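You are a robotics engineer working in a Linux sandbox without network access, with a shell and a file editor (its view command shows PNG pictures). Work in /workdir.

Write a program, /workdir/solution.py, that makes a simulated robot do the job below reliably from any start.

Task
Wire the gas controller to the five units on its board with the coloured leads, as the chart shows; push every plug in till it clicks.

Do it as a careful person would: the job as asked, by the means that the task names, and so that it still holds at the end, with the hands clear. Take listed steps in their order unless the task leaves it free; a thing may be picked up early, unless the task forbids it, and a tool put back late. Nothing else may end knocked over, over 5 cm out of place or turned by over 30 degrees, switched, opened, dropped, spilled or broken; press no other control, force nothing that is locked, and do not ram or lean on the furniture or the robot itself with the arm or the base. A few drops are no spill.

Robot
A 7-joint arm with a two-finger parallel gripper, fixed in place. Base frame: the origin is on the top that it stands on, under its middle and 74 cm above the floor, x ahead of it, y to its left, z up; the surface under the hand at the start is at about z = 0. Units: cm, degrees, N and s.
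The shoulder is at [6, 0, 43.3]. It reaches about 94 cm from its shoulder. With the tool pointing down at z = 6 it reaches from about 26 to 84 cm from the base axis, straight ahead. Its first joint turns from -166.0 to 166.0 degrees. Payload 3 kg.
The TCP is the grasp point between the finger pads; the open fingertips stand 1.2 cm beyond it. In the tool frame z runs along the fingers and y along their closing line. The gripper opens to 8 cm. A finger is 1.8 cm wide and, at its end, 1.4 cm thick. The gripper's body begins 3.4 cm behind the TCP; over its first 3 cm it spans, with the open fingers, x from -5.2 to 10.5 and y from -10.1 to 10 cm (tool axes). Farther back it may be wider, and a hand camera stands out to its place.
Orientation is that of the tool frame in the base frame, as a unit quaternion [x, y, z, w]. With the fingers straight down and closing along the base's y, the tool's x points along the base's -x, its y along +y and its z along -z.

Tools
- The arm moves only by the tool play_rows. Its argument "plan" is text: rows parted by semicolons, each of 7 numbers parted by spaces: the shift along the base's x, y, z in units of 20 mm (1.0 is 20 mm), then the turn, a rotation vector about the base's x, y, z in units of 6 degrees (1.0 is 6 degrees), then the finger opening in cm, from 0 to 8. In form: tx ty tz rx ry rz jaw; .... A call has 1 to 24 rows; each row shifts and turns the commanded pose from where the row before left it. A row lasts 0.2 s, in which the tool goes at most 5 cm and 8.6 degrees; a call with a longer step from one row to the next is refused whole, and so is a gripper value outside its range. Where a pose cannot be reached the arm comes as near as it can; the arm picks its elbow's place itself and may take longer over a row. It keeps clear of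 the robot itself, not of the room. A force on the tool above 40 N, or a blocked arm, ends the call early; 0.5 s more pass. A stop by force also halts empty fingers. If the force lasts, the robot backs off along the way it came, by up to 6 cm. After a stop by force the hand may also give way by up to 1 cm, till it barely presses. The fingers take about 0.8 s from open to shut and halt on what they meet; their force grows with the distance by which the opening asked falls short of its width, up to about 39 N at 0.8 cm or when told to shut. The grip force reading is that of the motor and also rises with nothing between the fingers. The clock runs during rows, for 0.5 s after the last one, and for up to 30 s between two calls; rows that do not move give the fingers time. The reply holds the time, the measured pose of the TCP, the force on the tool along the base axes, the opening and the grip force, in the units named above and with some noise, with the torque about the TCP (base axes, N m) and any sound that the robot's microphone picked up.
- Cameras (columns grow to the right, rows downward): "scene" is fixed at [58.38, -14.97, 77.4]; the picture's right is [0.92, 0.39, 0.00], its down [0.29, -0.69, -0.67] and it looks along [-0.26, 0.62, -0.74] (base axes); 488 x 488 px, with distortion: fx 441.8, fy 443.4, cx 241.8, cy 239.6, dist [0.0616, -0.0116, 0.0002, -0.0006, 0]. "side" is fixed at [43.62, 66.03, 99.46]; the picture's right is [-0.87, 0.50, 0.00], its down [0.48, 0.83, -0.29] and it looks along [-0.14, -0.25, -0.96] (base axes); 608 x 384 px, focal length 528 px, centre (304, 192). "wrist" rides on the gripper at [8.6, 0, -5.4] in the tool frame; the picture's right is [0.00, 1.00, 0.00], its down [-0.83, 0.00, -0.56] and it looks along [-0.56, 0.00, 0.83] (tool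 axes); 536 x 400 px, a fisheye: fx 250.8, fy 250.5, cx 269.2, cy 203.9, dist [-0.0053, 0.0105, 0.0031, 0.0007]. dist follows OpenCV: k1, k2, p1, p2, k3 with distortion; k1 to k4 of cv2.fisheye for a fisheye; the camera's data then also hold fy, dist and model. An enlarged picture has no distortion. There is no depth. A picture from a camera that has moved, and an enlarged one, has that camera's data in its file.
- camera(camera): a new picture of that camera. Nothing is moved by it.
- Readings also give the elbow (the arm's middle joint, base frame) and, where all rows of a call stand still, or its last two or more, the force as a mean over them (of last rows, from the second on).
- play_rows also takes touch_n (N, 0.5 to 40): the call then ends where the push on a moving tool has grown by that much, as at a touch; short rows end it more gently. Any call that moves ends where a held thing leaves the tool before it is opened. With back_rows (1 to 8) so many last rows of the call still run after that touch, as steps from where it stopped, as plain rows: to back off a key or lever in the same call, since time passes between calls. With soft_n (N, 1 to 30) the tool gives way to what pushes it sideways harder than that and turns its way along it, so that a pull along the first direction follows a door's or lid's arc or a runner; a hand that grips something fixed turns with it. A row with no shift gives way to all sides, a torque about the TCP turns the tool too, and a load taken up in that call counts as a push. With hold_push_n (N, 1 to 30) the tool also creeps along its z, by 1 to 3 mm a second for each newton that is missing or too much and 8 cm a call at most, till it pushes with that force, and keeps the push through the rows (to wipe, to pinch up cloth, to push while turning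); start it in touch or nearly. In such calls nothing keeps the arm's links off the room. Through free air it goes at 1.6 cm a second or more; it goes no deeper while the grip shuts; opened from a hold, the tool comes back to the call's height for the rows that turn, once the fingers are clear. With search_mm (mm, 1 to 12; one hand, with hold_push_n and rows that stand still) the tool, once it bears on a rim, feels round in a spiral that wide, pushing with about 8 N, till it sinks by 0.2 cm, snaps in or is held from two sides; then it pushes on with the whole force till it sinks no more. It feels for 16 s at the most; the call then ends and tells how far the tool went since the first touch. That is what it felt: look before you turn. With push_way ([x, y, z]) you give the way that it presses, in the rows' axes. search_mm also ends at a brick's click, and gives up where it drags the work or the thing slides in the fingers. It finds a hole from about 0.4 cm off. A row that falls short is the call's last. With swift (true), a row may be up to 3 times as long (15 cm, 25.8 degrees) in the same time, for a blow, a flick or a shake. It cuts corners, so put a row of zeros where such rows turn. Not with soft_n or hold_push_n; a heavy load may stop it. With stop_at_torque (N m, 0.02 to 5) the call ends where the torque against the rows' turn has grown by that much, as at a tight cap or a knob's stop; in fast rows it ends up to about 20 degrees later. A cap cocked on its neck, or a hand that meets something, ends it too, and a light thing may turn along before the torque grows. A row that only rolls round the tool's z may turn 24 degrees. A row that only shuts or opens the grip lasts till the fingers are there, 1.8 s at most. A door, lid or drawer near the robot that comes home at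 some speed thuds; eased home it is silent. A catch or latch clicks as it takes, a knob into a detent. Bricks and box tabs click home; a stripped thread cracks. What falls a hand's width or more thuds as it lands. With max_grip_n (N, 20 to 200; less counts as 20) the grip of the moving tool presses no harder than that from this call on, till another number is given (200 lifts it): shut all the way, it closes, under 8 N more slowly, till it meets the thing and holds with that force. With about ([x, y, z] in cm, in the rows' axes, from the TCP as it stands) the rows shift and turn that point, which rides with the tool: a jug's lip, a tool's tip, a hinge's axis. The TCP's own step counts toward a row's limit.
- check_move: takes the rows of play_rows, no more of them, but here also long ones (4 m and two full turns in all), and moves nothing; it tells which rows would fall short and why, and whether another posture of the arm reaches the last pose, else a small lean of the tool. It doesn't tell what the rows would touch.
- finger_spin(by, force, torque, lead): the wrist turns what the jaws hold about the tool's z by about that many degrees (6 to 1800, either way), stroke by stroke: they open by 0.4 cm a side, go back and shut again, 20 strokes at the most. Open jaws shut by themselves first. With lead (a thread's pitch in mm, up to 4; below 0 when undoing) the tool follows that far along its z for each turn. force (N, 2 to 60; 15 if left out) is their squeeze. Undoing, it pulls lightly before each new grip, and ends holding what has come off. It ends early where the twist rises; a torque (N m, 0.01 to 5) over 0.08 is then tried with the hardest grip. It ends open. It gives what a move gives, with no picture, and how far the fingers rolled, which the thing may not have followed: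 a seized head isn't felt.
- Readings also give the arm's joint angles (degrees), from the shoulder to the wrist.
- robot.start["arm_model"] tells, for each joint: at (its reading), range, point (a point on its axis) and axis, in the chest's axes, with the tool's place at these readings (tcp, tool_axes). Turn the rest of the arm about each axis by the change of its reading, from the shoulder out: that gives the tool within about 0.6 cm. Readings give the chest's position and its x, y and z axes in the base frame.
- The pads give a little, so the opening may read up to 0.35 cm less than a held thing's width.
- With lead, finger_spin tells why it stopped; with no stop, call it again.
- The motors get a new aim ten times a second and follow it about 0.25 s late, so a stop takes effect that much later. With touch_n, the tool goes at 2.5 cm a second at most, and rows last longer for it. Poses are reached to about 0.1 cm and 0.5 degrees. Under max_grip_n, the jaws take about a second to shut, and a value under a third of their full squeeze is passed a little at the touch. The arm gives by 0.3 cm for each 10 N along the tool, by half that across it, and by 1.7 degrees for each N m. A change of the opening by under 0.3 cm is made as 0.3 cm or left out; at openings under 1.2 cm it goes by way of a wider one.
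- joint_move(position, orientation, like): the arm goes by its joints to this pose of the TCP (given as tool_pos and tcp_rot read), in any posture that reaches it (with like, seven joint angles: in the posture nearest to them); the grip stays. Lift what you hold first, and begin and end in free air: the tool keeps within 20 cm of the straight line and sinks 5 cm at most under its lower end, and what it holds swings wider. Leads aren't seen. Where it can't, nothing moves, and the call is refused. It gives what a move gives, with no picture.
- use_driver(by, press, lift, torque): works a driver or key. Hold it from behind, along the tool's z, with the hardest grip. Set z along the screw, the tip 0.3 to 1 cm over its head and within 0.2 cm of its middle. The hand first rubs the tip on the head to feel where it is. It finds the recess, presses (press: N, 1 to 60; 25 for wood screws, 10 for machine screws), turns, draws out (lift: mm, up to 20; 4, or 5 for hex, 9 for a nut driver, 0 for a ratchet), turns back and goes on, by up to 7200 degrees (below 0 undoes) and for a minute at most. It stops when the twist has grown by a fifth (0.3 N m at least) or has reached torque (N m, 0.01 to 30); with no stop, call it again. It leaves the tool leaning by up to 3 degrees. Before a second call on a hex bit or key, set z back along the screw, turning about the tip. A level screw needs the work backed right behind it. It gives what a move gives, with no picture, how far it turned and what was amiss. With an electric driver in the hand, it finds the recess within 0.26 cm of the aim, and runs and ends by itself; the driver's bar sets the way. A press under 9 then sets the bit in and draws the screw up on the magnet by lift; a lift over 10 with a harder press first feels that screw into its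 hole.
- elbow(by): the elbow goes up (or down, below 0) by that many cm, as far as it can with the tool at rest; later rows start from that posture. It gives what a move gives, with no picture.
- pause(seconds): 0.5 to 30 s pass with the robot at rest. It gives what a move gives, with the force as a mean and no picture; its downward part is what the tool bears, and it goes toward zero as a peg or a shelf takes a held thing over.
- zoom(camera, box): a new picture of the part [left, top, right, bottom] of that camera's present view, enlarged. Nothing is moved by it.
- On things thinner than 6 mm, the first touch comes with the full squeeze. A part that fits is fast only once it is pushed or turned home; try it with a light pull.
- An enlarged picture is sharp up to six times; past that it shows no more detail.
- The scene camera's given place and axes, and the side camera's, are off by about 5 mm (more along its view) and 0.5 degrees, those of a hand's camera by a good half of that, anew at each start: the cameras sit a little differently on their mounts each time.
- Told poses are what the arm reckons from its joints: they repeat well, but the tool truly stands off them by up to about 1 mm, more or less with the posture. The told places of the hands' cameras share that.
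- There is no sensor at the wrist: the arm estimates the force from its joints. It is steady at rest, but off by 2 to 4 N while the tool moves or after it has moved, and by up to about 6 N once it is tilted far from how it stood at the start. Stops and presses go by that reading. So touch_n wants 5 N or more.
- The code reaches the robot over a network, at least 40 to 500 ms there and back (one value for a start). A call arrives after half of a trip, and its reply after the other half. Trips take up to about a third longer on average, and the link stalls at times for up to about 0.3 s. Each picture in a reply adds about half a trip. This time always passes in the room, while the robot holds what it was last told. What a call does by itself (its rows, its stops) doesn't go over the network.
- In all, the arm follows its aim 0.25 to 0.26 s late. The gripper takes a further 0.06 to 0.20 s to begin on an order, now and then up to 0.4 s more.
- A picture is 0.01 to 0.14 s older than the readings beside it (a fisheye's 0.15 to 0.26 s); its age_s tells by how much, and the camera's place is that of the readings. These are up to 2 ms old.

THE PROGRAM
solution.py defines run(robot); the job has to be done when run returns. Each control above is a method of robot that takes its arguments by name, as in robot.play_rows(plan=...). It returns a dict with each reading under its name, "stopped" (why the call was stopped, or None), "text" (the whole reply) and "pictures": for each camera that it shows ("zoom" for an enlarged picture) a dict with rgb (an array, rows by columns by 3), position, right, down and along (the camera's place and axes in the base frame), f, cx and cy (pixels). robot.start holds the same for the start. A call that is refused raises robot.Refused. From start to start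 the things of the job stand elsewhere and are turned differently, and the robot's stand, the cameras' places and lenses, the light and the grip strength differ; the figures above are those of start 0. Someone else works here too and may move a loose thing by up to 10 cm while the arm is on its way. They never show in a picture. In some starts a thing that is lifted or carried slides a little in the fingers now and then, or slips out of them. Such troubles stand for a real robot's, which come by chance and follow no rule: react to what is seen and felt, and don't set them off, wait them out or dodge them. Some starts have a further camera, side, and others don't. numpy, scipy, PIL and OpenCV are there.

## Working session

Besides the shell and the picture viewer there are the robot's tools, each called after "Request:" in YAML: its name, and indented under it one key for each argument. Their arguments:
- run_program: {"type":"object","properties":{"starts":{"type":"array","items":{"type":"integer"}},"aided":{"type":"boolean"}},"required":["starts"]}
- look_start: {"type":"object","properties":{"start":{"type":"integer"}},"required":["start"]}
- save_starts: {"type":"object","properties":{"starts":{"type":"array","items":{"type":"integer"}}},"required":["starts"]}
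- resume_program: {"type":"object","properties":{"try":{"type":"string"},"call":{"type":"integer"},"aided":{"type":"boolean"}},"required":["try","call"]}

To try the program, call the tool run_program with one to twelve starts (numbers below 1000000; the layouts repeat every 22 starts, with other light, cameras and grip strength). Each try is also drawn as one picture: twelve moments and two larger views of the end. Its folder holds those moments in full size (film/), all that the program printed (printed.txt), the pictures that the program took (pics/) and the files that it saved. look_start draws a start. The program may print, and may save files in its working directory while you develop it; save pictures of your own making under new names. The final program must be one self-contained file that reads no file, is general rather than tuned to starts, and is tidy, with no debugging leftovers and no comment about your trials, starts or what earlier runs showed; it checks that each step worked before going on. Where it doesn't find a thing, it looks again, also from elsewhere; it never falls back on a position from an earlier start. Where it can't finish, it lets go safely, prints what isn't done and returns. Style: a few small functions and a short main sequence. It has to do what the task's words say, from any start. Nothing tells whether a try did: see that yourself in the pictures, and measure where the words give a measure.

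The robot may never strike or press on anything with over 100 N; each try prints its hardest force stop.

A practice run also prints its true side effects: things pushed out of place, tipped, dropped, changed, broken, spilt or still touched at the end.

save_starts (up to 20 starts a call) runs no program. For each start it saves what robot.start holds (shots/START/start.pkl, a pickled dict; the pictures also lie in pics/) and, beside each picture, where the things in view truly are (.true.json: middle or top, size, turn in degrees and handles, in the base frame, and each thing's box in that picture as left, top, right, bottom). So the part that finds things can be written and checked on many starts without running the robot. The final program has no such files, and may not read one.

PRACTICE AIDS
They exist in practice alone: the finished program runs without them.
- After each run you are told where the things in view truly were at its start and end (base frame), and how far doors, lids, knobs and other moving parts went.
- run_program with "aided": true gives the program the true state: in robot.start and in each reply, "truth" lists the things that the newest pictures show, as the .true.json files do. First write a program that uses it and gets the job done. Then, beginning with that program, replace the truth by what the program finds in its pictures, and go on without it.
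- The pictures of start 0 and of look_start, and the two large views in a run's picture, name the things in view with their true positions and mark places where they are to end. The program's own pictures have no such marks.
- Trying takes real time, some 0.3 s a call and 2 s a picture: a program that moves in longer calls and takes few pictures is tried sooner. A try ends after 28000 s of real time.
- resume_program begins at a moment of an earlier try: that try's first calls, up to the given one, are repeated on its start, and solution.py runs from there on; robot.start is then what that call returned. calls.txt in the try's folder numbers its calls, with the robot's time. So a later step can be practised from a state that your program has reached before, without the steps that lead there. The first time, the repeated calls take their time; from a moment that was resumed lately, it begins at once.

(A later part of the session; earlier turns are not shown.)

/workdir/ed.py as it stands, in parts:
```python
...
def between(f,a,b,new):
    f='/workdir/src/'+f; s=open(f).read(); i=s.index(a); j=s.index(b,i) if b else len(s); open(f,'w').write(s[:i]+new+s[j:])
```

Request:
run_program:
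  starts: [72,84,68,87,67,69,71,73,76,77,79,81]

```text
start 72: the program ran to its end; ended at 1433 s after 775 calls; force stops 0; side effects: none; picture: runs/045_start72/film.png
truly, at the start (base frame, cm): white lead middle [24.6, 35.1, 0.5]; white plug middle [27.4, 13.0, 0.8], turned -152.0 degrees; white plug middle [23.4, 57.6, 0.9], turned 25.0 degrees; green lead middle [43.6, 48.9, 0.3]; green plug middle [46.0, 25.1, 0.8], turned -168.0 degrees; green plug middle [44.1, 72.7, 0.8], turned -3.0 degrees; blue lead middle [28.6, 52.9, 0.5]; blue plug middle [42.8, 36.6, 0.8], turned -117.0 degrees; blue plug middle [25.3, 75.5, 0.8], turned -3.0 degrees; red lead middle [25.3, 44.3, 0.3]; red plug middle [21.2, 20.7, 0.8], turned 175.0 degrees; red plug middle [29.6, 67.9, 0.8], turned -7.0 degrees; yellow lead middle [40.1, 41.1, 0.3]; yellow plug middle [41.4, 17.2, 0.8], turned -175.0 degrees; yellow plug middle [39.1, 65.1, 0.8], turned 3.0 degrees; wiring chart middle [-7.0, 51.2, 13.3], turned 89.0 degrees
truly, at the end (base frame, cm): white lead middle [28.4, 35.8, 1.7]; white plug middle [21.1, 19.5, 3.4], turned 91.0 degrees; white plug middle [21.2, 41.8, 3.4], turned 91.0 degrees; green lead middle [33.6, 32.4, 1.7]; green plug middle [21.1, 28.5, 3.4], turned 90.0 degrees; green plug middle [21.1, 38.6, 3.4], turned 90.0 degrees; blue lead middle [31.6, 50.9, 1.6]; blue plug middle [21.1, 48.1, 3.4], turned 88.0 degrees; blue plug middle [21.1, 60.0, 3.4], turned 90.0 degrees; red lead middle [31.7, 53.2, 1.4]; red plug middle [21.1, 44.9, 3.4], turned 88.0 degrees; red plug middle [21.1, 67.5, 3.4], turned 88.0 degrees; yellow lead middle [32.6, 62.6, 1.6]; yellow plug middle [21.1, 51.4, 3.4], turned 91.0 degrees; yellow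 plug middle [21.1, 75.0, 3.4], turned 89.0 degrees
All five leads are connected.

start 84: the program ran to its end; ended at 1639 s after 1120 calls; force stops 0; side effects: none; picture: runs/045_start84/film.png
truly, at the start (base frame, cm): white lead middle [34.6, 41.1, 0.3]; white plug middle [33.6, 17.2, 0.8], turned 178.0 degrees; white plug middle [35.6, 64.9, 0.8], turned -2.0 degrees; green lead middle [45.3, 45.1, 0.3]; green plug middle [43.4, 21.3, 0.8], turned 176.0 degrees; green plug middle [47.1, 68.9, 0.8], turned -4.0 degrees; blue lead middle [23.9, 55.2, 0.7]; blue plug middle [21.7, 31.3, 0.9], turned 94.0 degrees; blue plug middle [25.0, 79.1, 0.9], turned 37.0 degrees; red lead middle [28.2, 48.7, 0.3]; red plug middle [29.2, 24.8, 0.8], turned -178.0 degrees; red plug middle [27.2, 72.6, 0.8], turned 2.0 degrees; yellow lead middle [24.2, 35.0, 0.4]; yellow plug middle [24.4, 11.1, 0.8], turned -177.0 degrees; yellow plug middle [25.7, 58.7, 1.1], turned -7.0 degrees; wiring chart middle [-4.9, 53.8, 13.3], turned 92.0 degrees
truly, at the end (base frame, cm): white lead middle [32.7, 31.4, 1.5]; white plug middle [21.1, 19.5, 3.4], turned 90.0 degrees; white plug middle [21.1, 41.8, 3.4], turned 91.0 degrees; green lead middle [33.6, 32.3, 1.7]; green plug middle [21.2, 28.5, 3.4], turned 89.0 degrees; green plug middle [21.2, 38.6, 3.5], turned 89.0 degrees; blue lead middle [33.4, 52.7, 1.3]; blue plug middle [21.2, 48.3, 3.4], turned 93.0 degrees; blue plug middle [21.1, 59.9, 3.4], turned 89.0 degrees; red lead middle [31.8, 54.1, 1.4]; red plug middle [21.2, 45.0, 3.4], turned 92.0 degrees; red plug middle [21.1, 67.5, 3.4], turned 91.0 degrees; yellow lead middle [31.4, 60.3, 1.7]; yellow plug middle [21.2, 51.3, 3.4],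 turned 87.0 degrees; yellow plug middle [21.1, 75.0, 3.4], turned 89.0 degrees
All five leads are connected.

start 68: the program ran to its end; ended at 1160 s after 756 calls; force stops 0; side effects: none; picture: runs/045_start68/film.png
truly, at the start (base frame, cm): white lead middle [32.1, 32.5, 0.3]; white plug middle [32.2, 8.6, 0.8], turned -180.0 degrees; white plug middle [32.1, 56.4, 0.8], turned 0.0 degrees; green lead middle [43.3, 43.6, 0.3]; green plug middle [42.7, 19.8, 0.8], turned 179.0 degrees; green plug middle [43.9, 67.5, 0.8], turned -1.0 degrees; blue lead middle [23.9, 34.5, 0.5]; blue plug middle [20.6, 10.9, 0.8], turned 174.0 degrees; blue plug middle [26.1, 58.0, 0.8], turned 4.0 degrees; red lead middle [23.6, 51.3, 0.3]; red plug middle [23.5, 27.4, 0.8], turned 176.0 degrees; red plug middle [24.0, 75.1, 0.8], turned 0.0 degrees; yellow lead middle [38.5, 40.3, 0.3]; yellow plug middle [36.9, 16.4, 0.8], turned 176.0 degrees; yellow plug middle [40.0, 64.1, 0.8], turned -4.0 degrees
truly, at the end (base frame, cm): white lead middle [30.8, 34.6, 1.6]; white plug middle [21.1, 19.6, 3.4], turned 93.0 degrees; white plug middle [21.1, 41.9, 3.4], turned 93.0 degrees; green lead middle [33.6, 32.3, 1.7]; green plug middle [21.2, 28.5, 3.4], turned 89.0 degrees; green plug middle [21.1, 38.6, 3.5], turned 89.0 degrees; blue lead middle [33.2, 51.8, 1.6]; blue plug middle [21.2, 48.1, 3.4], turned 88.0 degrees; blue plug middle [21.1, 60.1, 3.4], turned 92.0 degrees; red lead middle [32.4, 54.5, 1.7]; red plug middle [21.2, 45.0, 3.4], turned 90.0 degrees; red plug middle [21.1, 67.4, 3.4], turned 88.0 degrees; yellow lead middle [32.7, 62.6, 1.8]; yellow plug middle [21.1, 51.4, 3.4], turned 91.0 degrees; yellow plug middle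 [21.1, 75.0, 3.4], turned 89.0 degrees
All five leads are connected.

start 87: the program ran to its end; ended at 1439 s after 1628 calls; force stops 0; side effects: none; picture: runs/045_start87/film.png
truly, at the start (base frame, cm): white lead middle [28.1, 29.1, 0.4]; white plug middle [33.7, 5.9, 0.8], turned -168.0 degrees; white plug middle [22.2, 52.3, 0.8], turned 14.0 degrees; green lead middle [45.7, 44.6, 0.3]; green plug middle [42.6, 20.9, 0.8], turned 173.0 degrees; green plug middle [48.7, 68.3, 0.8], turned -7.0 degrees; blue lead middle [24.0, 37.2, 0.3]; blue plug middle [24.9, 13.4, 0.8], turned -178.0 degrees; blue plug middle [22.9, 61.1, 0.8], turned 4.0 degrees; red lead middle [30.2, 53.2, 0.4]; red plug middle [30.3, 29.4, 0.8], turned 178.0 degrees; red plug middle [30.3, 77.1, 0.8], turned 0.0 degrees; yellow lead middle [31.4, 38.3, 0.5]; yellow plug middle [27.3, 15.3, 0.8], turned 156.0 degrees; yellow plug middle [31.9, 62.2, 0.8], turned -1.0 degrees; wiring chart middle [-7.5, 49.2, 13.3], turned 89.0 degrees
truly, at the end (base frame, cm): white lead middle [29.4, 35.5, 1.6]; white plug middle [21.1, 19.5, 3.4], turned 92.0 degrees; white plug middle [21.1, 41.8, 3.5], turned 91.0 degrees; green lead middle [33.6, 32.3, 1.6]; green plug middle [21.1, 28.5, 3.4], turned 89.0 degrees; green plug middle [21.1, 38.6, 3.4], turned 89.0 degrees; blue lead middle [27.8, 48.4, 1.4]; blue plug middle [21.2, 48.3, 3.4], turned 92.0 degrees; blue plug middle [21.2, 60.0, 3.4], turned 91.0 degrees; red lead middle [32.5, 55.1, 1.2]; red plug middle [21.2, 45.0, 3.4], turned 92.0 degrees; red plug middle [21.1, 67.5, 3.4], turned 90.0 degrees; yellow lead middle [30.6, 59.3, 1.6]; yellow plug middle [21.2, 51.3, 3.4], turned 87.0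 degrees; yellow plug middle [21.2, 74.9, 3.4], turned 88.0 degrees
All five leads are connected.

start 67: the program ran to its end; ended at 1222 s after 637 calls; force stops 0; side effects: none; picture: runs/045_start67/film.png
truly, at the start (base frame, cm): white lead middle [35.1, 40.1, 0.3]; white plug middle [35.9, 16.2, 0.8], turned -179.0 degrees; white plug middle [32.0, 63.7, 0.8], turned 12.0 degrees; green lead middle [38.1, 51.5, 0.3]; green plug middle [44.5, 28.4, 0.8], turned -160.0 degrees; green plug middle [33.5, 75.0, 0.8], turned 13.0 degrees; blue lead middle [25.8, 44.1, 0.3]; blue plug middle [25.8, 20.2, 0.8], turned -180.0 degrees; blue plug middle [25.7, 68.0, 0.8], turned 0.0 degrees; red lead middle [30.1, 44.9, 0.3]; red plug middle [29.9, 21.0, 0.8], turned 179.0 degrees; red plug middle [30.3, 68.8, 0.8], turned 0.0 degrees; yellow lead middle [43.7, 49.2, 0.4]; yellow plug middle [37.3, 26.7, 0.8], turned 157.0 degrees; yellow plug middle [44.6, 72.9, 0.8], turned 2.0 degrees; wiring chart middle [-3.2, 48.9, 13.3], turned 92.0 degrees
truly, at the end (base frame, cm): white lead middle [31.2, 34.0, 1.4]; white plug middle [21.1, 19.5, 3.4], turned 90.0 degrees; white plug middle [21.1, 41.9, 3.4], turned 92.0 degrees; green lead middle [29.9, 39.8, 3.3]; green plug middle [21.1, 28.6, 3.4], turned 93.0 degrees; green plug middle [21.1, 38.6, 3.4], turned 90.0 degrees; blue lead middle [33.2, 52.3, 1.4]; blue plug middle [21.2, 48.1, 3.4], turned 88.0 degrees; blue plug middle [21.1, 60.0, 3.4], turned 91.0 degrees; red lead middle [32.3, 54.3, 1.3]; red plug middle [21.1, 45.0, 3.4], turned 89.0 degrees; red plug middle [21.1, 67.5, 3.4], turned 89.0 degrees; yellow lead middle [27.5, 58.9, 2.8]; yellow plug middle [21.1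, 51.4, 3.4], turned 90.0 degrees; yellow plug middle [21.1, 74.9, 3.4], turned 88.0 degrees
All five leads are connected.

start 69: the program ran to its end; ended at 1262 s after 613 calls; force stops 0; side effects: none; picture: runs/045_start69/film.png
truly, at the start (base frame, cm): white lead middle [34.0, 39.9, 0.3]; white plug middle [34.2, 16.0, 0.8], turned -179.0 degrees; white plug middle [33.7, 63.8, 0.8], turned 1.0 degrees; green lead middle [41.8, 31.2, 0.3]; green plug middle [43.2, 7.4, 0.8], turned -177.0 degrees; green plug middle [40.3, 55.1, 0.8], turned 3.0 degrees; blue lead middle [24.7, 45.2, 0.3]; blue plug middle [24.5, 21.3, 0.8], turned 179.0 degrees; blue plug middle [25.0, 69.1, 0.8], turned -1.0 degrees; red lead middle [30.3, 50.8, 0.3]; red plug middle [30.0, 27.0, 0.8], turned 179.0 degrees; red plug middle [30.7, 74.7, 0.8], turned -1.0 degrees; yellow lead middle [38.1, 46.8, 0.3]; yellow plug middle [36.6, 22.9, 0.8], turned 176.0 degrees; yellow plug middle [39.6, 70.6, 0.8], turned -4.0 degrees; wiring chart middle [-4.4, 51.5, 13.3], turned 86.0 degrees
truly, at the end (base frame, cm): white lead middle [29.5, 34.4, 1.7]; white plug middle [21.1, 19.5, 3.4], turned 91.0 degrees; white plug middle [21.2, 41.9, 3.5], turned 93.0 degrees; green lead middle [33.6, 32.2, 1.7]; green plug middle [21.1, 28.4, 3.4], turned 88.0 degrees; green plug middle [21.1, 38.6, 3.4], turned 90.0 degrees; blue lead middle [33.2, 52.1, 1.5]; blue plug middle [21.2, 48.1, 3.4], turned 87.0 degrees; blue plug middle [21.1, 60.0, 3.4], turned 90.0 degrees; red lead middle [32.2, 54.3, 1.3]; red plug middle [21.2, 45.0, 3.4], turned 91.0 degrees; red plug middle [21.1, 67.5, 3.4], turned 89.0 degrees; yellow lead middle [32.6, 62.6, 1.6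]; yellow plug middle [21.1, 51.4, 3.4], turned 90.0 degrees; yellow plug middle [21.1, 75.0, 3.4], turned 89.0 degrees
All five leads are connected.

start 71: the program ran to its end; ended at 945 s after 511 calls; force stops 0; side effects: none; picture: runs/045_start71/film.png
truly, at the start (base frame, cm): white lead middle [34.4, 39.6, 0.3]; white plug middle [33.8, 15.7, 0.8], turned 179.0 degrees; white plug middle [34.9, 63.5, 0.8], turned -1.0 degrees; green lead middle [43.8, 36.2, 0.3]; green plug middle [44.6, 12.4, 0.8], turned -178.0 degrees; green plug middle [43.0, 60.1, 0.8], turned 2.0 degrees; blue lead middle [24.4, 43.3, 0.3]; blue plug middle [23.4, 19.4, 0.8], turned 177.0 degrees; blue plug middle [25.5, 67.2, 0.8], turned -3.0 degrees; red lead middle [31.8, 47.4, 0.3]; red plug middle [30.6, 23.5, 0.8], turned 177.0 degrees; red plug middle [33.0, 71.2, 0.8], turned -3.0 degrees; yellow lead middle [38.8, 45.4, 0.3]; yellow plug middle [38.2, 21.5, 0.8], turned 179.0 degrees; yellow plug middle [39.4, 69.3, 0.8], turned -1.0 degrees
truly, at the end (base frame, cm): white lead middle [31.7, 33.6, 1.4]; white plug middle [21.1, 19.5, 3.4], turned 91.0 degrees; white plug middle [21.2, 41.9, 3.4], turned 92.0 degrees; green lead middle [33.6, 32.3, 1.7]; green plug middle [21.1, 28.5, 3.4], turned 89.0 degrees; green plug middle [21.1, 38.6, 3.4], turned 90.0 degrees; blue lead middle [32.9, 51.4, 1.5]; blue plug middle [21.2, 48.1, 3.4], turned 88.0 degrees; blue plug middle [21.1, 60.0, 3.4], turned 90.0 degrees; red lead middle [31.8, 53.6, 1.3]; red plug middle [21.2, 45.0, 3.4], turned 92.0 degrees; red plug middle [21.1, 67.4, 3.4], turned 89.0 degrees; yellow lead middle [32.7, 62.7, 1.6]; yellow plug middle [21.2, 51.5,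 3.4], turned 93.0 degrees; yellow plug middle [21.1, 75.0, 3.4], turned 89.0 degrees
All five leads are connected.

start 73: the program ran to its end; ended at 919 s after 475 calls; force stops 0; side effects: none; picture: runs/045_start73/film.png
truly, at the start (base frame, cm): white lead middle [58.8, -34.5, 0.3]; white plug middle [34.9, -34.9, 0.8], turned 91.0 degrees; white plug middle [82.6, -34.0, 0.8], turned -89.0 degrees; green lead middle [44.1, -40.5, 0.3]; green plug middle [20.2, -39.4, 0.8], turned 87.0 degrees; green plug middle [67.9, -42.7, 0.8], turned -95.0 degrees; blue lead middle [53.6, -23.9, 0.3]; blue plug middle [29.7, -23.6, 0.8], turned 89.0 degrees; blue plug middle [77.5, -24.1, 0.8], turned -91.0 degrees; red lead middle [51.8, -28.7, 0.3]; red plug middle [27.9, -28.9, 0.8], turned 90.0 degrees; red plug middle [75.7, -28.6, 0.8], turned -90.0 degrees; yellow lead middle [52.7, -41.3, 0.4]; yellow plug middle [30.3, -43.9, 0.8], turned 76.0 degrees; yellow plug middle [75.2, -35.6, 0.8], turned -88.0 degrees; wiring chart middle [47.6, 5.2, 13.3], turned 6.0 degrees
truly, at the end (base frame, cm): white lead middle [39.3, -29.8, 1.8]; white plug middle [24.6, -21.1, 3.4], turned 2.0 degrees; white plug middle [46.9, -21.2, 3.4], turned -178.0 degrees; green lead middle [37.4, -33.6, 1.6]; green plug middle [33.5, -21.1, 3.4], turned 0.0 degrees; green plug middle [43.6, -21.1, 3.4], turned -1.0 degrees; blue lead middle [56.5, -32.9, 1.4]; blue plug middle [53.1, -21.2, 3.5], turned -2.0 degrees; blue plug middle [65.0, -21.1, 3.4], turned 0.0 degrees; red lead middle [58.7, -31.8, 1.2]; red plug middle [50.0, -21.2, 3.4], turned 1.0 degrees; red plug middle [72.5, -21.1, 3.4], turned -1.0 degrees; yellow lead middle [67.5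, -32.7, 1.7]; yellow plug middle [56.4, -21.1, 3.4], turned 0.0 degrees; yellow plug middle [79.9, -21.2, 3.4], turned -2.0 degrees
All five leads are connected.

start 76: the program ran to its end; ended at 864 s after 441 calls; force stops 0; side effects: none; picture: runs/045_start76/film.png
truly, at the start (base frame, cm): white lead middle [26.7, 35.9, 0.3]; white plug middle [27.4, 12.1, 0.8], turned 178.0 degrees; white plug middle [22.6, 59.2, 0.8], turned 11.0 degrees; green lead middle [39.2, 35.2, 0.3]; green plug middle [36.2, 11.5, 0.8], turned 173.0 degrees; green plug middle [42.3, 58.9, 0.8], turned -7.0 degrees; blue lead middle [25.1, 45.9, 0.4]; blue plug middle [23.2, 22.3, 0.8], turned -177.0 degrees; blue plug middle [24.6, 69.1, 0.8], turned 15.0 degrees; red lead middle [30.5, 48.0, 0.3]; red plug middle [29.1, 24.1, 0.8], turned 177.0 degrees; red plug middle [31.9, 71.8, 0.8], turned -3.0 degrees; yellow lead middle [42.2, 42.7, 0.3]; yellow plug middle [39.3, 19.0, 0.8], turned 173.0 degrees; yellow plug middle [45.1, 66.5, 0.8], turned -7.0 degrees; wiring chart middle [-4.5, 54.3, 13.3], turned 96.0 degrees
truly, at the end (base frame, cm): white lead middle [31.2, 34.0, 1.5]; white plug middle [21.1, 19.5, 3.4], turned 92.0 degrees; white plug middle [21.2, 41.8, 3.4], turned 92.0 degrees; green lead middle [33.6, 33.3, 1.6]; green plug middle [21.1, 28.5, 3.4], turned 91.0 degrees; green plug middle [21.1, 38.6, 3.4], turned 91.0 degrees; blue lead middle [33.2, 52.5, 1.5]; blue plug middle [21.2, 48.1, 3.4], turned 88.0 degrees; blue plug middle [21.1, 60.0, 3.4], turned 91.0 degrees; red lead middle [32.3, 54.5, 1.3]; red plug middle [21.1, 45.0, 3.4], turned 91.0 degrees; red plug middle [21.1, 67.5, 3.4], turned 89.0 degrees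; yellow lead middle [32.6, 62.6, 1.6]; yellow plug middle [21.1, 51.4, 3.4], turned 91.0 degrees; yellow plug middle [21.1, 75.0, 3.4], turned 89.0 degrees
All five leads are connected.

start 77: the program ran to its end; ended at 1233 s after 565 calls; force stops 0; side effects: none; picture: runs/045_start77/film.png
truly, at the start (base frame, cm): white lead middle [32.9, 37.2, 0.3]; white plug middle [33.8, 13.3, 0.8], turned -178.0 degrees; white plug middle [32.2, 61.1, 0.8], turned 0.0 degrees; green lead middle [43.5, 49.8, 0.3]; green plug middle [42.3, 26.0, 0.8], turned 176.0 degrees; green plug middle [44.8, 73.5, 0.8], turned -10.0 degrees; blue lead middle [24.0, 48.3, 0.3]; blue plug middle [24.5, 24.4, 0.8], turned -179.0 degrees; blue plug middle [23.6, 72.2, 0.8], turned 1.0 degrees; red lead middle [30.9, 53.9, 0.3]; red plug middle [28.5, 30.2, 0.8], turned 173.0 degrees; red plug middle [33.9, 77.5, 0.8], turned -10.0 degrees; yellow lead middle [41.9, 43.9, 0.4]; yellow plug middle [39.6, 20.2, 0.8], turned 177.0 degrees; yellow plug middle [48.1, 66.7, 0.8], turned -22.0 degrees; wiring chart middle [-6.0, 53.5, 13.3], turned 89.0 degrees
truly, at the end (base frame, cm): white lead middle [31.2, 34.0, 1.4]; white plug middle [21.1, 19.5, 3.4], turned 90.0 degrees; white plug middle [21.2, 41.8, 3.4], turned 92.0 degrees; green lead middle [27.5, 40.9, 3.3]; green plug middle [21.2, 28.6, 3.4], turned 92.0 degrees; green plug middle [21.1, 38.6, 3.4], turned 91.0 degrees; blue lead middle [33.1, 52.3, 1.3]; blue plug middle [21.2, 48.1, 3.4], turned 88.0 degrees; blue plug middle [21.1, 60.0, 3.4], turned 90.0 degrees; red lead middle [32.1, 54.2, 1.2]; red plug middle [21.2, 45.0, 3.4], turned 91.0 degrees; red plug middle [21.1, 67.5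, 3.4], turned 90.0 degrees; yellow lead middle [30.8, 60.3, 1.5]; yellow plug middle [21.1, 51.4, 3.5], turned 90.0 degrees; yellow plug middle [21.2, 74.9, 3.4], turned 88.0 degrees
All five leads are connected.

start 79: the program ran to its end; ended at 1060 s after 563 calls; force stops 0; side effects: none; picture: runs/045_start79/film.png
truly, at the start (base frame, cm): white lead middle [35.9, 33.0, 0.3]; white plug middle [33.7, 9.4, 0.8], turned 177.0 degrees; white plug middle [34.6, 56.4, 0.8], turned 16.0 degrees; green lead middle [43.8, 40.0, 0.3]; green plug middle [40.6, 16.3, 0.8], turned 172.0 degrees; green plug middle [47.0, 63.6, 0.8], turned -8.0 degrees; blue lead middle [25.6, 44.7, 0.3]; blue plug middle [25.2, 20.8, 0.8], turned 179.0 degrees; blue plug middle [25.9, 68.6, 0.8], turned -1.0 degrees; red lead middle [29.7, 53.7, 0.3]; red plug middle [30.3, 29.8, 0.8], turned -178.0 degrees; red plug middle [29.0, 77.6, 0.8], turned 2.0 degrees; yellow lead middle [32.5, 41.3, 0.9]; yellow plug middle [31.3, 17.8, 0.9], turned -170.0 degrees; yellow plug middle [38.7, 64.1, 0.8], turned -12.0 degrees
truly, at the end (base frame, cm): white lead middle [30.6, 34.7, 1.5]; white plug middle [21.1, 19.6, 3.4], turned 93.0 degrees; white plug middle [21.1, 41.8, 3.4], turned 91.0 degrees; green lead middle [33.6, 32.3, 1.6]; green plug middle [21.1, 28.5, 3.4], turned 89.0 degrees; green plug middle [21.1, 38.6, 3.4], turned 89.0 degrees; blue lead middle [32.6, 53.8, 2.1]; blue plug middle [21.2, 48.1, 3.4], turned 88.0 degrees; blue plug middle [21.2, 60.0, 3.4], turned 89.0 degrees; red lead middle [32.5, 55.0, 1.1]; red plug middle [21.1, 45.0, 3.4], turned 89.0 degrees; red plug middle [21.1, 67.5, 3.4], turned 89.0 degrees; yellow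 lead middle [28.9, 61.8, 1.7]; yellow plug middle [21.1, 51.4, 3.4], turned 91.0 degrees; yellow plug middle [21.1, 75.0, 3.4], turned 90.0 degrees
All five leads are connected.

start 81: the program ran to its end; ended at 1310 s after 579 calls; force stops 0; side effects: none; picture: runs/045_start81/film.png
truly, at the start (base frame, cm): white lead middle [32.0, 39.7, 0.3]; white plug middle [30.7, 15.8, 0.8], turned 177.0 degrees; white plug middle [33.2, 63.6, 0.8], turned -2.0 degrees; green lead middle [36.3, 31.9, 0.3]; green plug middle [30.6, 8.7, 0.8], turned 166.0 degrees; green plug middle [41.9, 55.1, 0.8], turned -14.0 degrees; blue lead middle [24.4, 45.2, 0.3]; blue plug middle [24.1, 21.3, 0.8], turned 179.0 degrees; blue plug middle [24.6, 69.1, 0.8], turned -1.0 degrees; red lead middle [31.8, 54.4, 0.3]; red plug middle [29.3, 30.7, 0.8], turned 173.0 degrees; red plug middle [34.7, 78.1, 0.8], turned -6.0 degrees; yellow lead middle [33.9, 46.8, 0.4]; yellow plug middle [28.0, 24.0, 0.8], turned 156.0 degrees; yellow plug middle [37.1, 70.4, 0.8], turned -8.0 degrees
truly, at the end (base frame, cm): white lead middle [32.0, 33.0, 1.4]; white plug middle [21.1, 19.5, 3.4], turned 90.0 degrees; white plug middle [21.1, 41.9, 3.4], turned 92.0 degrees; green lead middle [33.6, 32.3, 1.6]; green plug middle [21.2, 28.4, 3.4], turned 88.0 degrees; green plug middle [21.1, 38.6, 3.4], turned 90.0 degrees; blue lead middle [33.6, 53.6, 1.7]; blue plug middle [21.2, 48.1, 3.4], turned 88.0 degrees; blue plug middle [21.1, 60.0, 3.4], turned 91.0 degrees; red lead middle [32.4, 54.6, 1.5]; red plug middle [21.2, 45.0, 3.4], turned 91.0 degrees; red plug middle [21.1, 67.5, 3.4], turned 89.0 degrees; yellow lead middle [32.6, 62.6, 1.6]; yellow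 plug middle [21.1, 51.4, 3.4], turned 91.0 degrees; yellow plug middle [21.1, 75.0, 3.4], turned 89.0 degrees
All five leads are connected.
```

```bash
cd /workdir; python tab.py runs/045_start*; tail -qn1 runs/045_start*/printed.txt
```

```text
045_start67 w-25 187:FpP1 | y30 365:F!nT1_ 500:Fp | y6 540:F!e 580:Fp
045_start68 b3 68:gnT15_ 103:Fp | r23 142:gnt 181:gnt 220:gnt 259:gnt 299:gnt 381:gnT19_ 436:Fp | w-3 520:FSLIP 543:Fp
045_start69 w-25 185:FpP1 | w-3 242:cT4_ 273:Du 315:Du 357:Su 399:Fp
045_start71 w-3 227:F!nT6_ 273:Fp | g-17 393:FSLIPTHUD 417:Fp
045_start72 w-26 26:FpP1 | b15 204:gnT26_ 258:Su 299:Su 343:Su 386:Fp | b3 426:Su 471:Su 513:FSLIP 537:Fp | g-6 698:FSLIP 721:Fp
045_start73 w-3 224:cT5_ 255:Fp
045_start76 
045_start77 r23 107:ronT2_ 182:Fp | w-26 262:FpP1 | w-3 320:cT3_ 351:Fp
045_start79 r0 154:cT20_ 185:Fp | y30 303:F!e 345:Fp | y6 385:Su 427:Fp
045_start81 b3 66:ge 95:Fp | r0 181:onT2_ 225:Fp | w-26 265:FpP1 | g-6 485:oe 525:Fp
045_start84 b15 52:Snt 124:Snt 209:rSnt 293:gnt 361:ront 526:gnT20_ 714:Fp | b3 437:Su 480:Fp | r23 754:onT4_ 818:Fp | w-25 899:FpP1 | w-3 956:cT17_ 987:Fp
045_start87 b15 26:ge 57:Fp | b3 97:oe 141:Fp | r22 261:gnt 455:gnt 649:gnt 843:gnt 1037:gnt 1270:gnT4_ 1414:Fp
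All five leads are connected.
All five leads are connected.
All five leads are connected.
All five leads are connected.
All five leads are connected.
All five leads are connected.
All five leads are connected.
All five leads are connected.
All five leads are connected.
All five leads are connected.
All five leads are connected.
All five leads are connected.
```

View /workdir/runs/045_start84/film.png

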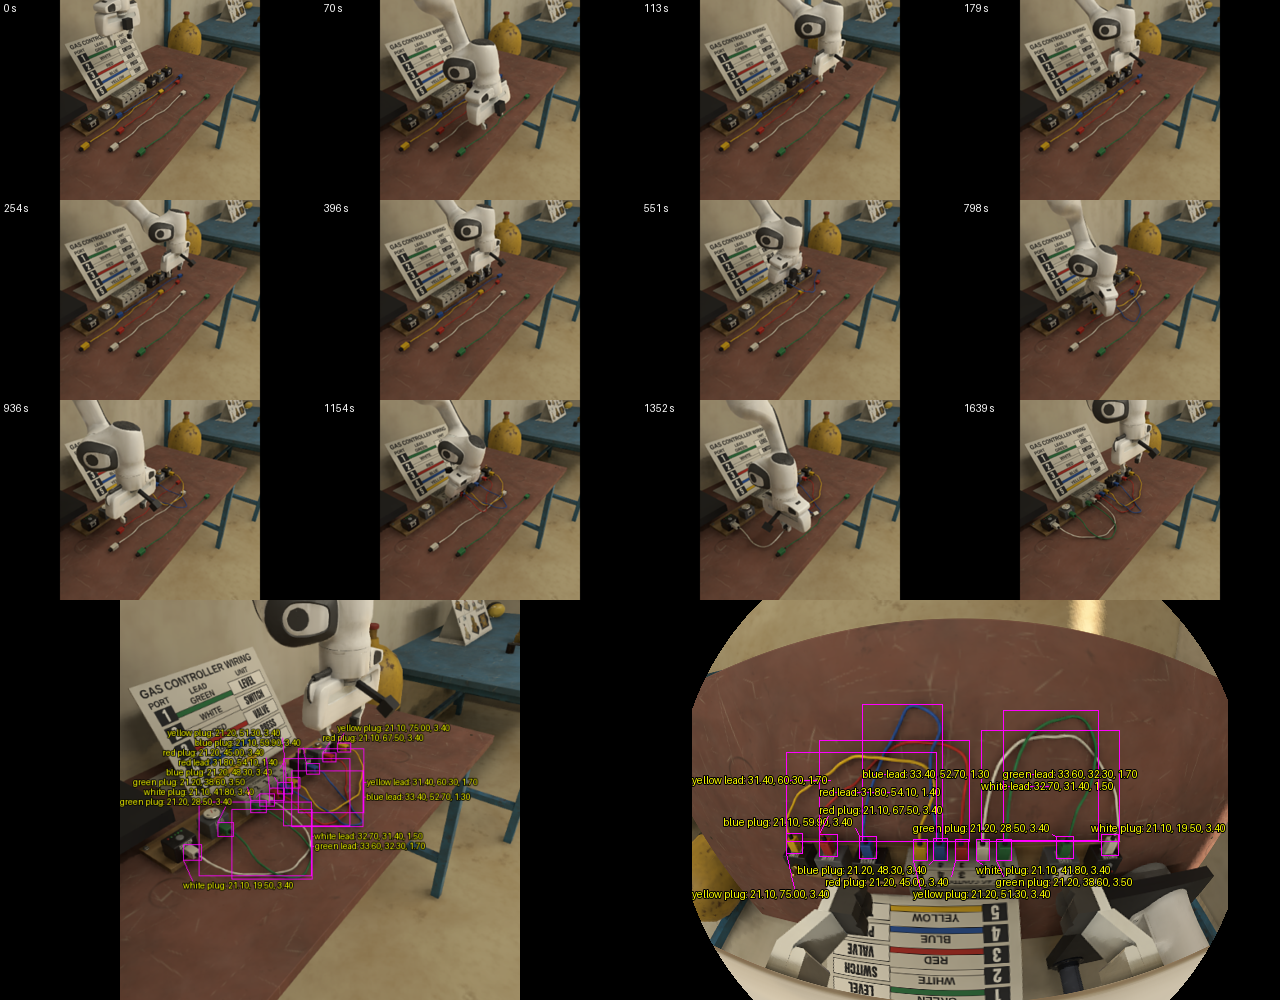

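```bash
cd /workdir && python strip.py && python -m py_compile solution.py && sed -n '1,40p' solution.py && sed -n '/^def grasps_to_lay_out/,/^def take/p' solution.py && grep -n "open(\|pickle\|print(\|truth" solution.py; grep -h -B3 -A3 "thud" runs/045_start71/notes.txt | cut -c1-160; grep -h "FpP1\|press" runs/045_start*/notes.txt | cut -c1-120
```

```text
1132 lines, longest 148
"""Wire the gas controller to its five units as the chart shows.

Lengths are in cm and angles in degrees. A pose is a pair (position, rotation matrix).
"""
import itertools
from collections import Counter, namedtuple
from contextlib import suppress

import cv2
import numpy as np
from scipy import ndimage
from scipy.optimize import least_squares, linear_sum_assignment
from scipy.spatial.transform import Rotation

UP = np.array([0.0, 0.0, 1.0])
BOARD_TOP, UNIT_TOP = 1.2, 5.2
CAMERA_AXES = ('right', 'down', 'along')
SOCKET_Z, SOCKET_SIZE, PORT_PITCH = 3.4, np.array([1.29, 0.9]), 3.2
BODY, NOSE = ((0, 0, 0), (1.4, 0.9, 0.8)), ((1.93, 0, 0), (0.53, 0.6, 0.4))
BOOT, CORD = ((-1.9, 0, 0), (0.5, 0.4, 0.4)), ((-3.4, 0, 0), (1.1, 0.25, 0.25))
BOOT_CONE = ((-1.47, 0.43), (-2.4, 0.24))
COLOURS = ('green', 'white', 'red', 'blue', 'yellow')
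ON_TABLE, ANYWHERE = (1, 1, 0.1, 3, 3, 20), (1, 1, 1, 15, 15, 20)
IN_FINGERS, IN_SOCKET = (0.4, 0.1, 0.2, 0.5, 4, 0.5), (0.5, 0.1, 0.03, 0.5, 1, 1)
FITTING_TOPS = (5.6, 6.1, 7.0, 6.4, 7.6)
SOCKET_VIEWS = ((6, 0, 11, 0, 10), (6, -22, 11, 0, 10), (7, -12, 13, -40, 0), (7, 12, 13, 35, 0), (6, 23, 11, 0, 10), (0, 0, 16, 0, -10))
HOME_DEPTH, PAD_MIDDLE, LEAD_LENGTH, LONG_TRAIL = 1.45, 0.5, 46.5, 7.5
TRAVEL_Z, DRAG_Z, FLAT_GAP, SNAG_N, MOST_TURNS = 12.0, 6.3, 1.72, 12, 60
SURVEY_VIEWS = ((20, 0, 17, 0.25), (16, 4, 19, 0.25), (24, -4, 19, 0.12))
OPEN_FINGERS = (((0, -6.3, -3.3), (1.0, 2.3, 4.5)), ((0, 6.3, -3.3), (1.0, 2.3, 4.5)))
NUDGES = ((0, 0), (0.1, 0.35), (-0.1, -0.35))
ROLLS = ((1, 12), (-1, 12), (1, 0), (1, 18), (-1, 0), (-1, 18))

Plug = namedtuple('Plug', 'colour place axes')
Grasp = namedtuple('Grasp', 'position angles jaw')
CordPoint = namedtuple('CordPoint', 'length place way pic')


# ---------------------------------------------------------------- geometry

def grasps_to_lay_out(bench, plug, tip, spare):
    """Grasps on the plug's ends, each with its awkwardness and with the pose that lays it on an open place.

    With a tip of 1 or -1, those come first that roll it, that way round, onto its next face.
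    Spare length in the cord takes up the twist, which would else roll the plug back.
    """
    leans, blocks = [(22, 22), (-22, -22), (-44, -44)] + [(26, -48), (-48, 26)] * abs(tip), bench.blocks()
    spots = free_spots(bench, plug, 5, spare=spare)
    for (cost, spot), swing, side, (first, last) in itertools.product(spots, (0, 50, -50), (1, -1), leans):
        grasps = by_ends(plug, side, first, -0.05), by_ends(spot._replace(axes=turn('z', swing) @ spot.axes), side, last, -0.1)
        leans_over_board = max(tool_rotation(grasp.angles)[:, 2] @ bench.board.axes[:, 0] for grasp in grasps) > 0.45
        roll = np.sign(side * (first - last))
        if not leans_over_board and clearance(grasps[1], blocks) > 0.05:
            yield cost + abs(swing) / 25 + abs(first) / 15 + (0 if roll == tip else 6 if roll else 18), *grasps


# ---------------------------------------------------------------- moving leads

def go_down(hand, grasp):
    """Bring the open fingers down to a grasp. False if the way is barred."""
    hand.jaw, above = grasp.jaw, grasp.position + 2.5 * UP
    hand.accept_pose()
    if not (hand.go([*above[:2], TRAVEL_Z], grasp.angles) and hand.go(above, step=0.5, touch_n=SNAG_N) and hand.settle(above, grasp.angles)):
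        return False
    if hand.go(grasp.position, step=0.3, touch_n=8):
        return True
    return hand.position[2] < grasp.position[2] + 0.45 and hand.go(hand.position + 0.1 * UP)


def pick(hand, grasp, least, jaw=0):
    """Go down to the grasp and shut the fingers. False, with the hand drawn back, unless they stop at that gap or wider."""
    if go_down(hand, grasp) and hand.grip(jaw) > least:
        return True
    hand.misses.append(grasp)
    let_go(hand, grasp.jaw)
    return False


def let_go(hand, jaw):
    """Open the fingers a little and draw them up; where a cord has caught on the hand, give way to it first."""
    hand.grip(jaw)
    hand.go(hand.position + 2.5 * UP, step=0.6)
    for _ in range(3):
        if hand.rise(step=1, touch_n=SNAG_N):
            return
        hand.go(hand.position + 4 * turn('z', heading(hand.force()))[:, 0] - UP, step=1, touch_n=SNAG_N)


def carry(hand, position, angles, z=TRAVEL_Z):
    """Take the held lead over a place at a height. False if its cord catches or it slips out."""
    hand.rise(z, step=1, touch_n=SNAG_N)
    if not hand.now['stopped']:
        hand.go([*position[:2], z], angles, step=1.5, touch_n=SNAG_N)
    return not hand.now['stopped']


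def put_down(hand, target, origin, z=TRAVEL_Z):
    """Lay down what is held with the hand at a target, or back at its origin if the cord catches on the way."""
    if not carry(hand, target.position, target.angles, z):
        target = origin
        carry(hand, target.position, target.angles, z)
    hand.go([*hand.position[:2], target.position[2] + 2], step=1, touch_n=SNAG_N)
    hand.go([*hand.position[:2], target.position[2] + 0.2], step=0.3, touch_n=8)
    let_go(hand, max(3.0, origin.jaw + 0.4))


def set_down(bench, plug, grasp, least=0):
    """Lay the held lead out with its plug on an open place. Held far from the plug it stays low, since it would kink if hung up."""
    hand, held, trail = bench.hand, held_pose(plug, grasp), np.linalg.norm((plug.place - grasp.position)[:2])
    _, spot = next(free_spots(bench, plug, least, trail))
    target = tool_for(spot, held)
    wrist = hand.wrist_angle(target.position, target.angles[0], near=hand.wrist_angle(grasp.position, grasp.angles[0]))
    target = target._replace(angles=target.angles + [wrist - np.clip(wrist, -150, 150), 0, 0])
    put_down(hand, target, grasp, DRAG_Z if trail > LONG_TRAIL else TRAVEL_Z)


def move_by_ends(bench, plug, tip=0, spare=0):
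    """Take a plug by its ends to an open place; with a tip, roll it off its side on the way. False if it can't be taken so."""
    hand, (plug, covered) = bench.hand, look_closely(bench, plug)
    found = plug and not covered and first_possible(hand, grasps_to_lay_out(bench, plug, tip, spare), bench.blocks())
    if not (found and pick(hand, found[0], 2.3)):
        return False
    put_down(hand, found[1], found[0])
    return True


def move_by_cord(bench, colour, cord, blocks):
    """Take a lead by its cord, draw its plug from under what lies on it, and lay it out on an open place."""
    hand = bench.hand
    found = first_possible(hand, cord_grasps(colour, cord), blocks)
    if found and pick(hand, found[0], 0.15):
        length, place, way, _ = min(cord, key=lambda point: np.linalg.norm((point.place - found[0].position)[:2]))
        hand.go(hand.position + 2.5 * UP, step=1)
        hand.go(hand.position + 4 * way + 2 * UP, step=1, touch_n=SNAG_N)
        set_down(bench, Plug(colour, place - (length + 1.9) * way + 0.4 * UP, turn('z', heading(-way))), found[0], least=5)


def fetch(bench, colour, attempt):
    """Bring a lead's unseen end onto an open place: from where its cord runs off the table, or following it from its other plug."""
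    x, y, _ = np.moveaxis(bench.board.from_base(bench.spots), -1, 0)
    rim = (bench.clutter[colour] > 0.5) & (abs(x - 29) < 2) & (abs(y) < 38)
    if rim.sum() > 10 and attempt % 3 < 2:
        outer = bench.spots[rim][x[rim].argmax()]
        inner = bench.spots[rim & (np.linalg.norm(bench.spots - outer, axis=-1) < 4)].mean(0)
        cord = [point._replace(length=point.length + 12) for point in trace_cord(bench, Plug(colour, outer, turn('z', heading(outer - inner))), 15)]
    else:
        cord = [CordPoint(44 - length, place, -way, pic) for plug in bench.known_plugs(colour)[:1]
                for length, place, way, pic in trace_cord(bench, plug, 43) if length > 15 and bench.board.from_base(place)[0] < 31]
    move_by_cord(bench, colour, cord, bench.blocks())


def take(bench, plug, y):
1128:        print('The robot refused a move:', refusal)
1132:    print('Not done: these leads are not fully connected: ' + ', '.join(missing) if missing else 'All five leads are connected.')
397 close green m1.00 
405 grasp [-89.19   0.   -10.27] gap 1.7 [1.2 0.2 0.7] cover 0.00 
407    ! row 7: the held thing left the tool [1.3, 1.3, -1.5] [44.5 14.3 10.8]
407     ['heard: thud']
417 loose g(23,15) g(25,-33) 
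417 == green to -17 1
421 close green m1.00 
234  press [-0.54  0.01 -0.12] [29.9  1.3 -7.3] 1.01 1
231  press [-0.88  0.05  0.02] [30.2  0.7 -7.2] 1.04 1
72  press [-0.52 -0.02 -0.11] [30.6  2.8 -7.5] 0.96 1
309  press [-0.84  0.06 -0.13] [ 30.6  -4.  -10.6] 0.98 1
312  press [-0.58  0.11 -0.1 ] [29.6  0.4 -7.2] 0.92 1
945  press [-0.85  0.08 -0.13] [ 29.5  -0.4 -11.2] 0.92 1
```

```bash
cd /workdir && python - <<'EOF'
from ed import *
between('00_head.py',"UP = np.array","\nPlug = namedtuple",'''UP = np.array([0.0, 0.0, 1.0])
CAMERA_AXES = ('right', 'down', 'along')
COLOURS = ('green', 'white', 'red', 'blue', 'yellow')

# Sizes of the equipment. A box is (middle, half sizes); a plug's x points toward its nose.
BOARD_TOP, UNIT_TOP, FITTING_TOPS = 1.2, 5.2, (5.6, 6.1, 7.0, 6.4, 7.6)
SOCKET_Z, SOCKET_SIZE, PORT_PITCH, HOME_DEPTH = 3.4, np.array([1.29, 0.9]), 3.2, 1.45
BODY, NOSE = ((0, 0, 0), (1.4, 0.9, 0.8)), ((1.93, 0, 0), (0.53, 0.6, 0.4))
BOOT, CORD = ((-1.9, 0, 0), (0.5, 0.4, 0.4)), ((-3.4, 0, 0), (1.1, 0.25, 0.25))
BOOT_CONE, LEAD_LENGTH = ((-1.47, 0.43), (-2.4, 0.24)), 46.5
OPEN_FINGERS = (((0, -6.3, -3.3), (1.0, 2.3, 4.5)), ((0, 6.3, -3.3), (1.0, 2.3, 4.5)))
PAD_MIDDLE, FLAT_GAP = 0.5, 1.72

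# How far a plug may be from where it is expected: three shifts and three turns.
ON_TABLE, ANYWHERE = (1, 1, 0.1, 3, 3, 20), (1, 1, 1, 15, 15, 20)
IN_FINGERS, IN_SOCKET = (0.4, 0.1, 0.2, 0.5, 4, 0.5), (0.5, 0.1, 0.03, 0.5, 1, 1)

# Places to look from, in the board's frame: (x, y, z, swing, lean) and (x, y, z, least evidence for a plug).
SOCKET_VIEWS = ((6, 0, 11, 0, 10), (6, -22, 11, 0, 10), (7, -12, 13, -40, 0), (7, 12, 13, 35, 0), (6, 23, 11, 0, 10), (0, 0, 16, 0, -10))
SURVEY_VIEWS = ((20, 0, 17, 0.25), (16, 4, 19, 0.25), (24, -4, 19, 0.12))

# Handling. A nudge is (along, up) before a socket; a roll is (which way round, spare length of cord).
TRAVEL_Z, DRAG_Z, LONG_TRAIL, SNAG_N, MOST_TURNS = 12.0, 6.3, 7.5, 12, 60
NUDGES = ((0, 0), (0.1, 0.35), (-0.1, -0.35))
ROLLS = ((1, 12), (-1, 12), (1, 0), (1, 18), (-1, 0), (-1, 18))
''')
EOF
python strip.py && python - <<'EOF'
import runpy,numpy as np
a=runpy.run_path('/tmp/final.py'); b=runpy.run_path('/workdir/solution.py')
A={k:repr(v) for k,v in a.items() if k.isupper()}; B={k:repr(v) for k,v in b.items() if k.isupper()}
print(A==B, len(A))
EOF
cp solution.py final_v1.py; rm -rf src_v5; cp -r src src_v5; sed -n '/^def wire_up/,$p' solution.py
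```

```text
1139 lines, longest 148
True 32
def wire_up(bench):
    """Connect plug after plug, with a fresh look before each, until all are seen to be home."""
    hand, attempts = bench.hand, Counter()
    for _ in range(MOST_TURNS):
        survey(bench)
        colour, y = next_socket(bench, attempts)
        plug, pops = plug_for(bench, colour, y), hand.pops
        if plug:
            connect(bench, plug, y, attempts[y])
        elif not check_socket(bench, colour, y, doubtful=True):
            fetch(bench, colour, attempts[y])
        attempts[y] += 1
        if len(bench.filled) == 10 or hand.pops > pops:
            for y, home in sorted(bench.filled.items()):
                check_socket(bench, home.colour, y, doubtful=hand.pops > pops)
        if len(bench.filled) == 10:
            return


def clear_away(bench):
    """Put down what may still be held, and take the hand well up over the table."""
    hand = bench.hand
    if hand.jaw == 0 and hand.gap() > 0.2:
        hand.go([*hand.position[:2], 2.0], step=0.5, touch_n=8)
        let_go(hand, 4.4)
    hand.rise()
    bench.hover(20, 0, 26)


def run(robot):
    hand, bench = Hand(robot), None
    try:
        bench = study_bench(hand)
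        if bench:
            wire_up(bench)
    except robot.Refused as refusal:
        print('The robot refused a move:', refusal)
    if bench:
        clear_away(bench)
    missing = [colour for colour in COLOURS if bench is None or bench.empty_sockets(colour) or bench.unclicked & {*bench.wiring[colour]}]
    print('Not done: these leads are not fully connected: ' + ', '.join(missing) if missing else 'All five leads are connected.')
```

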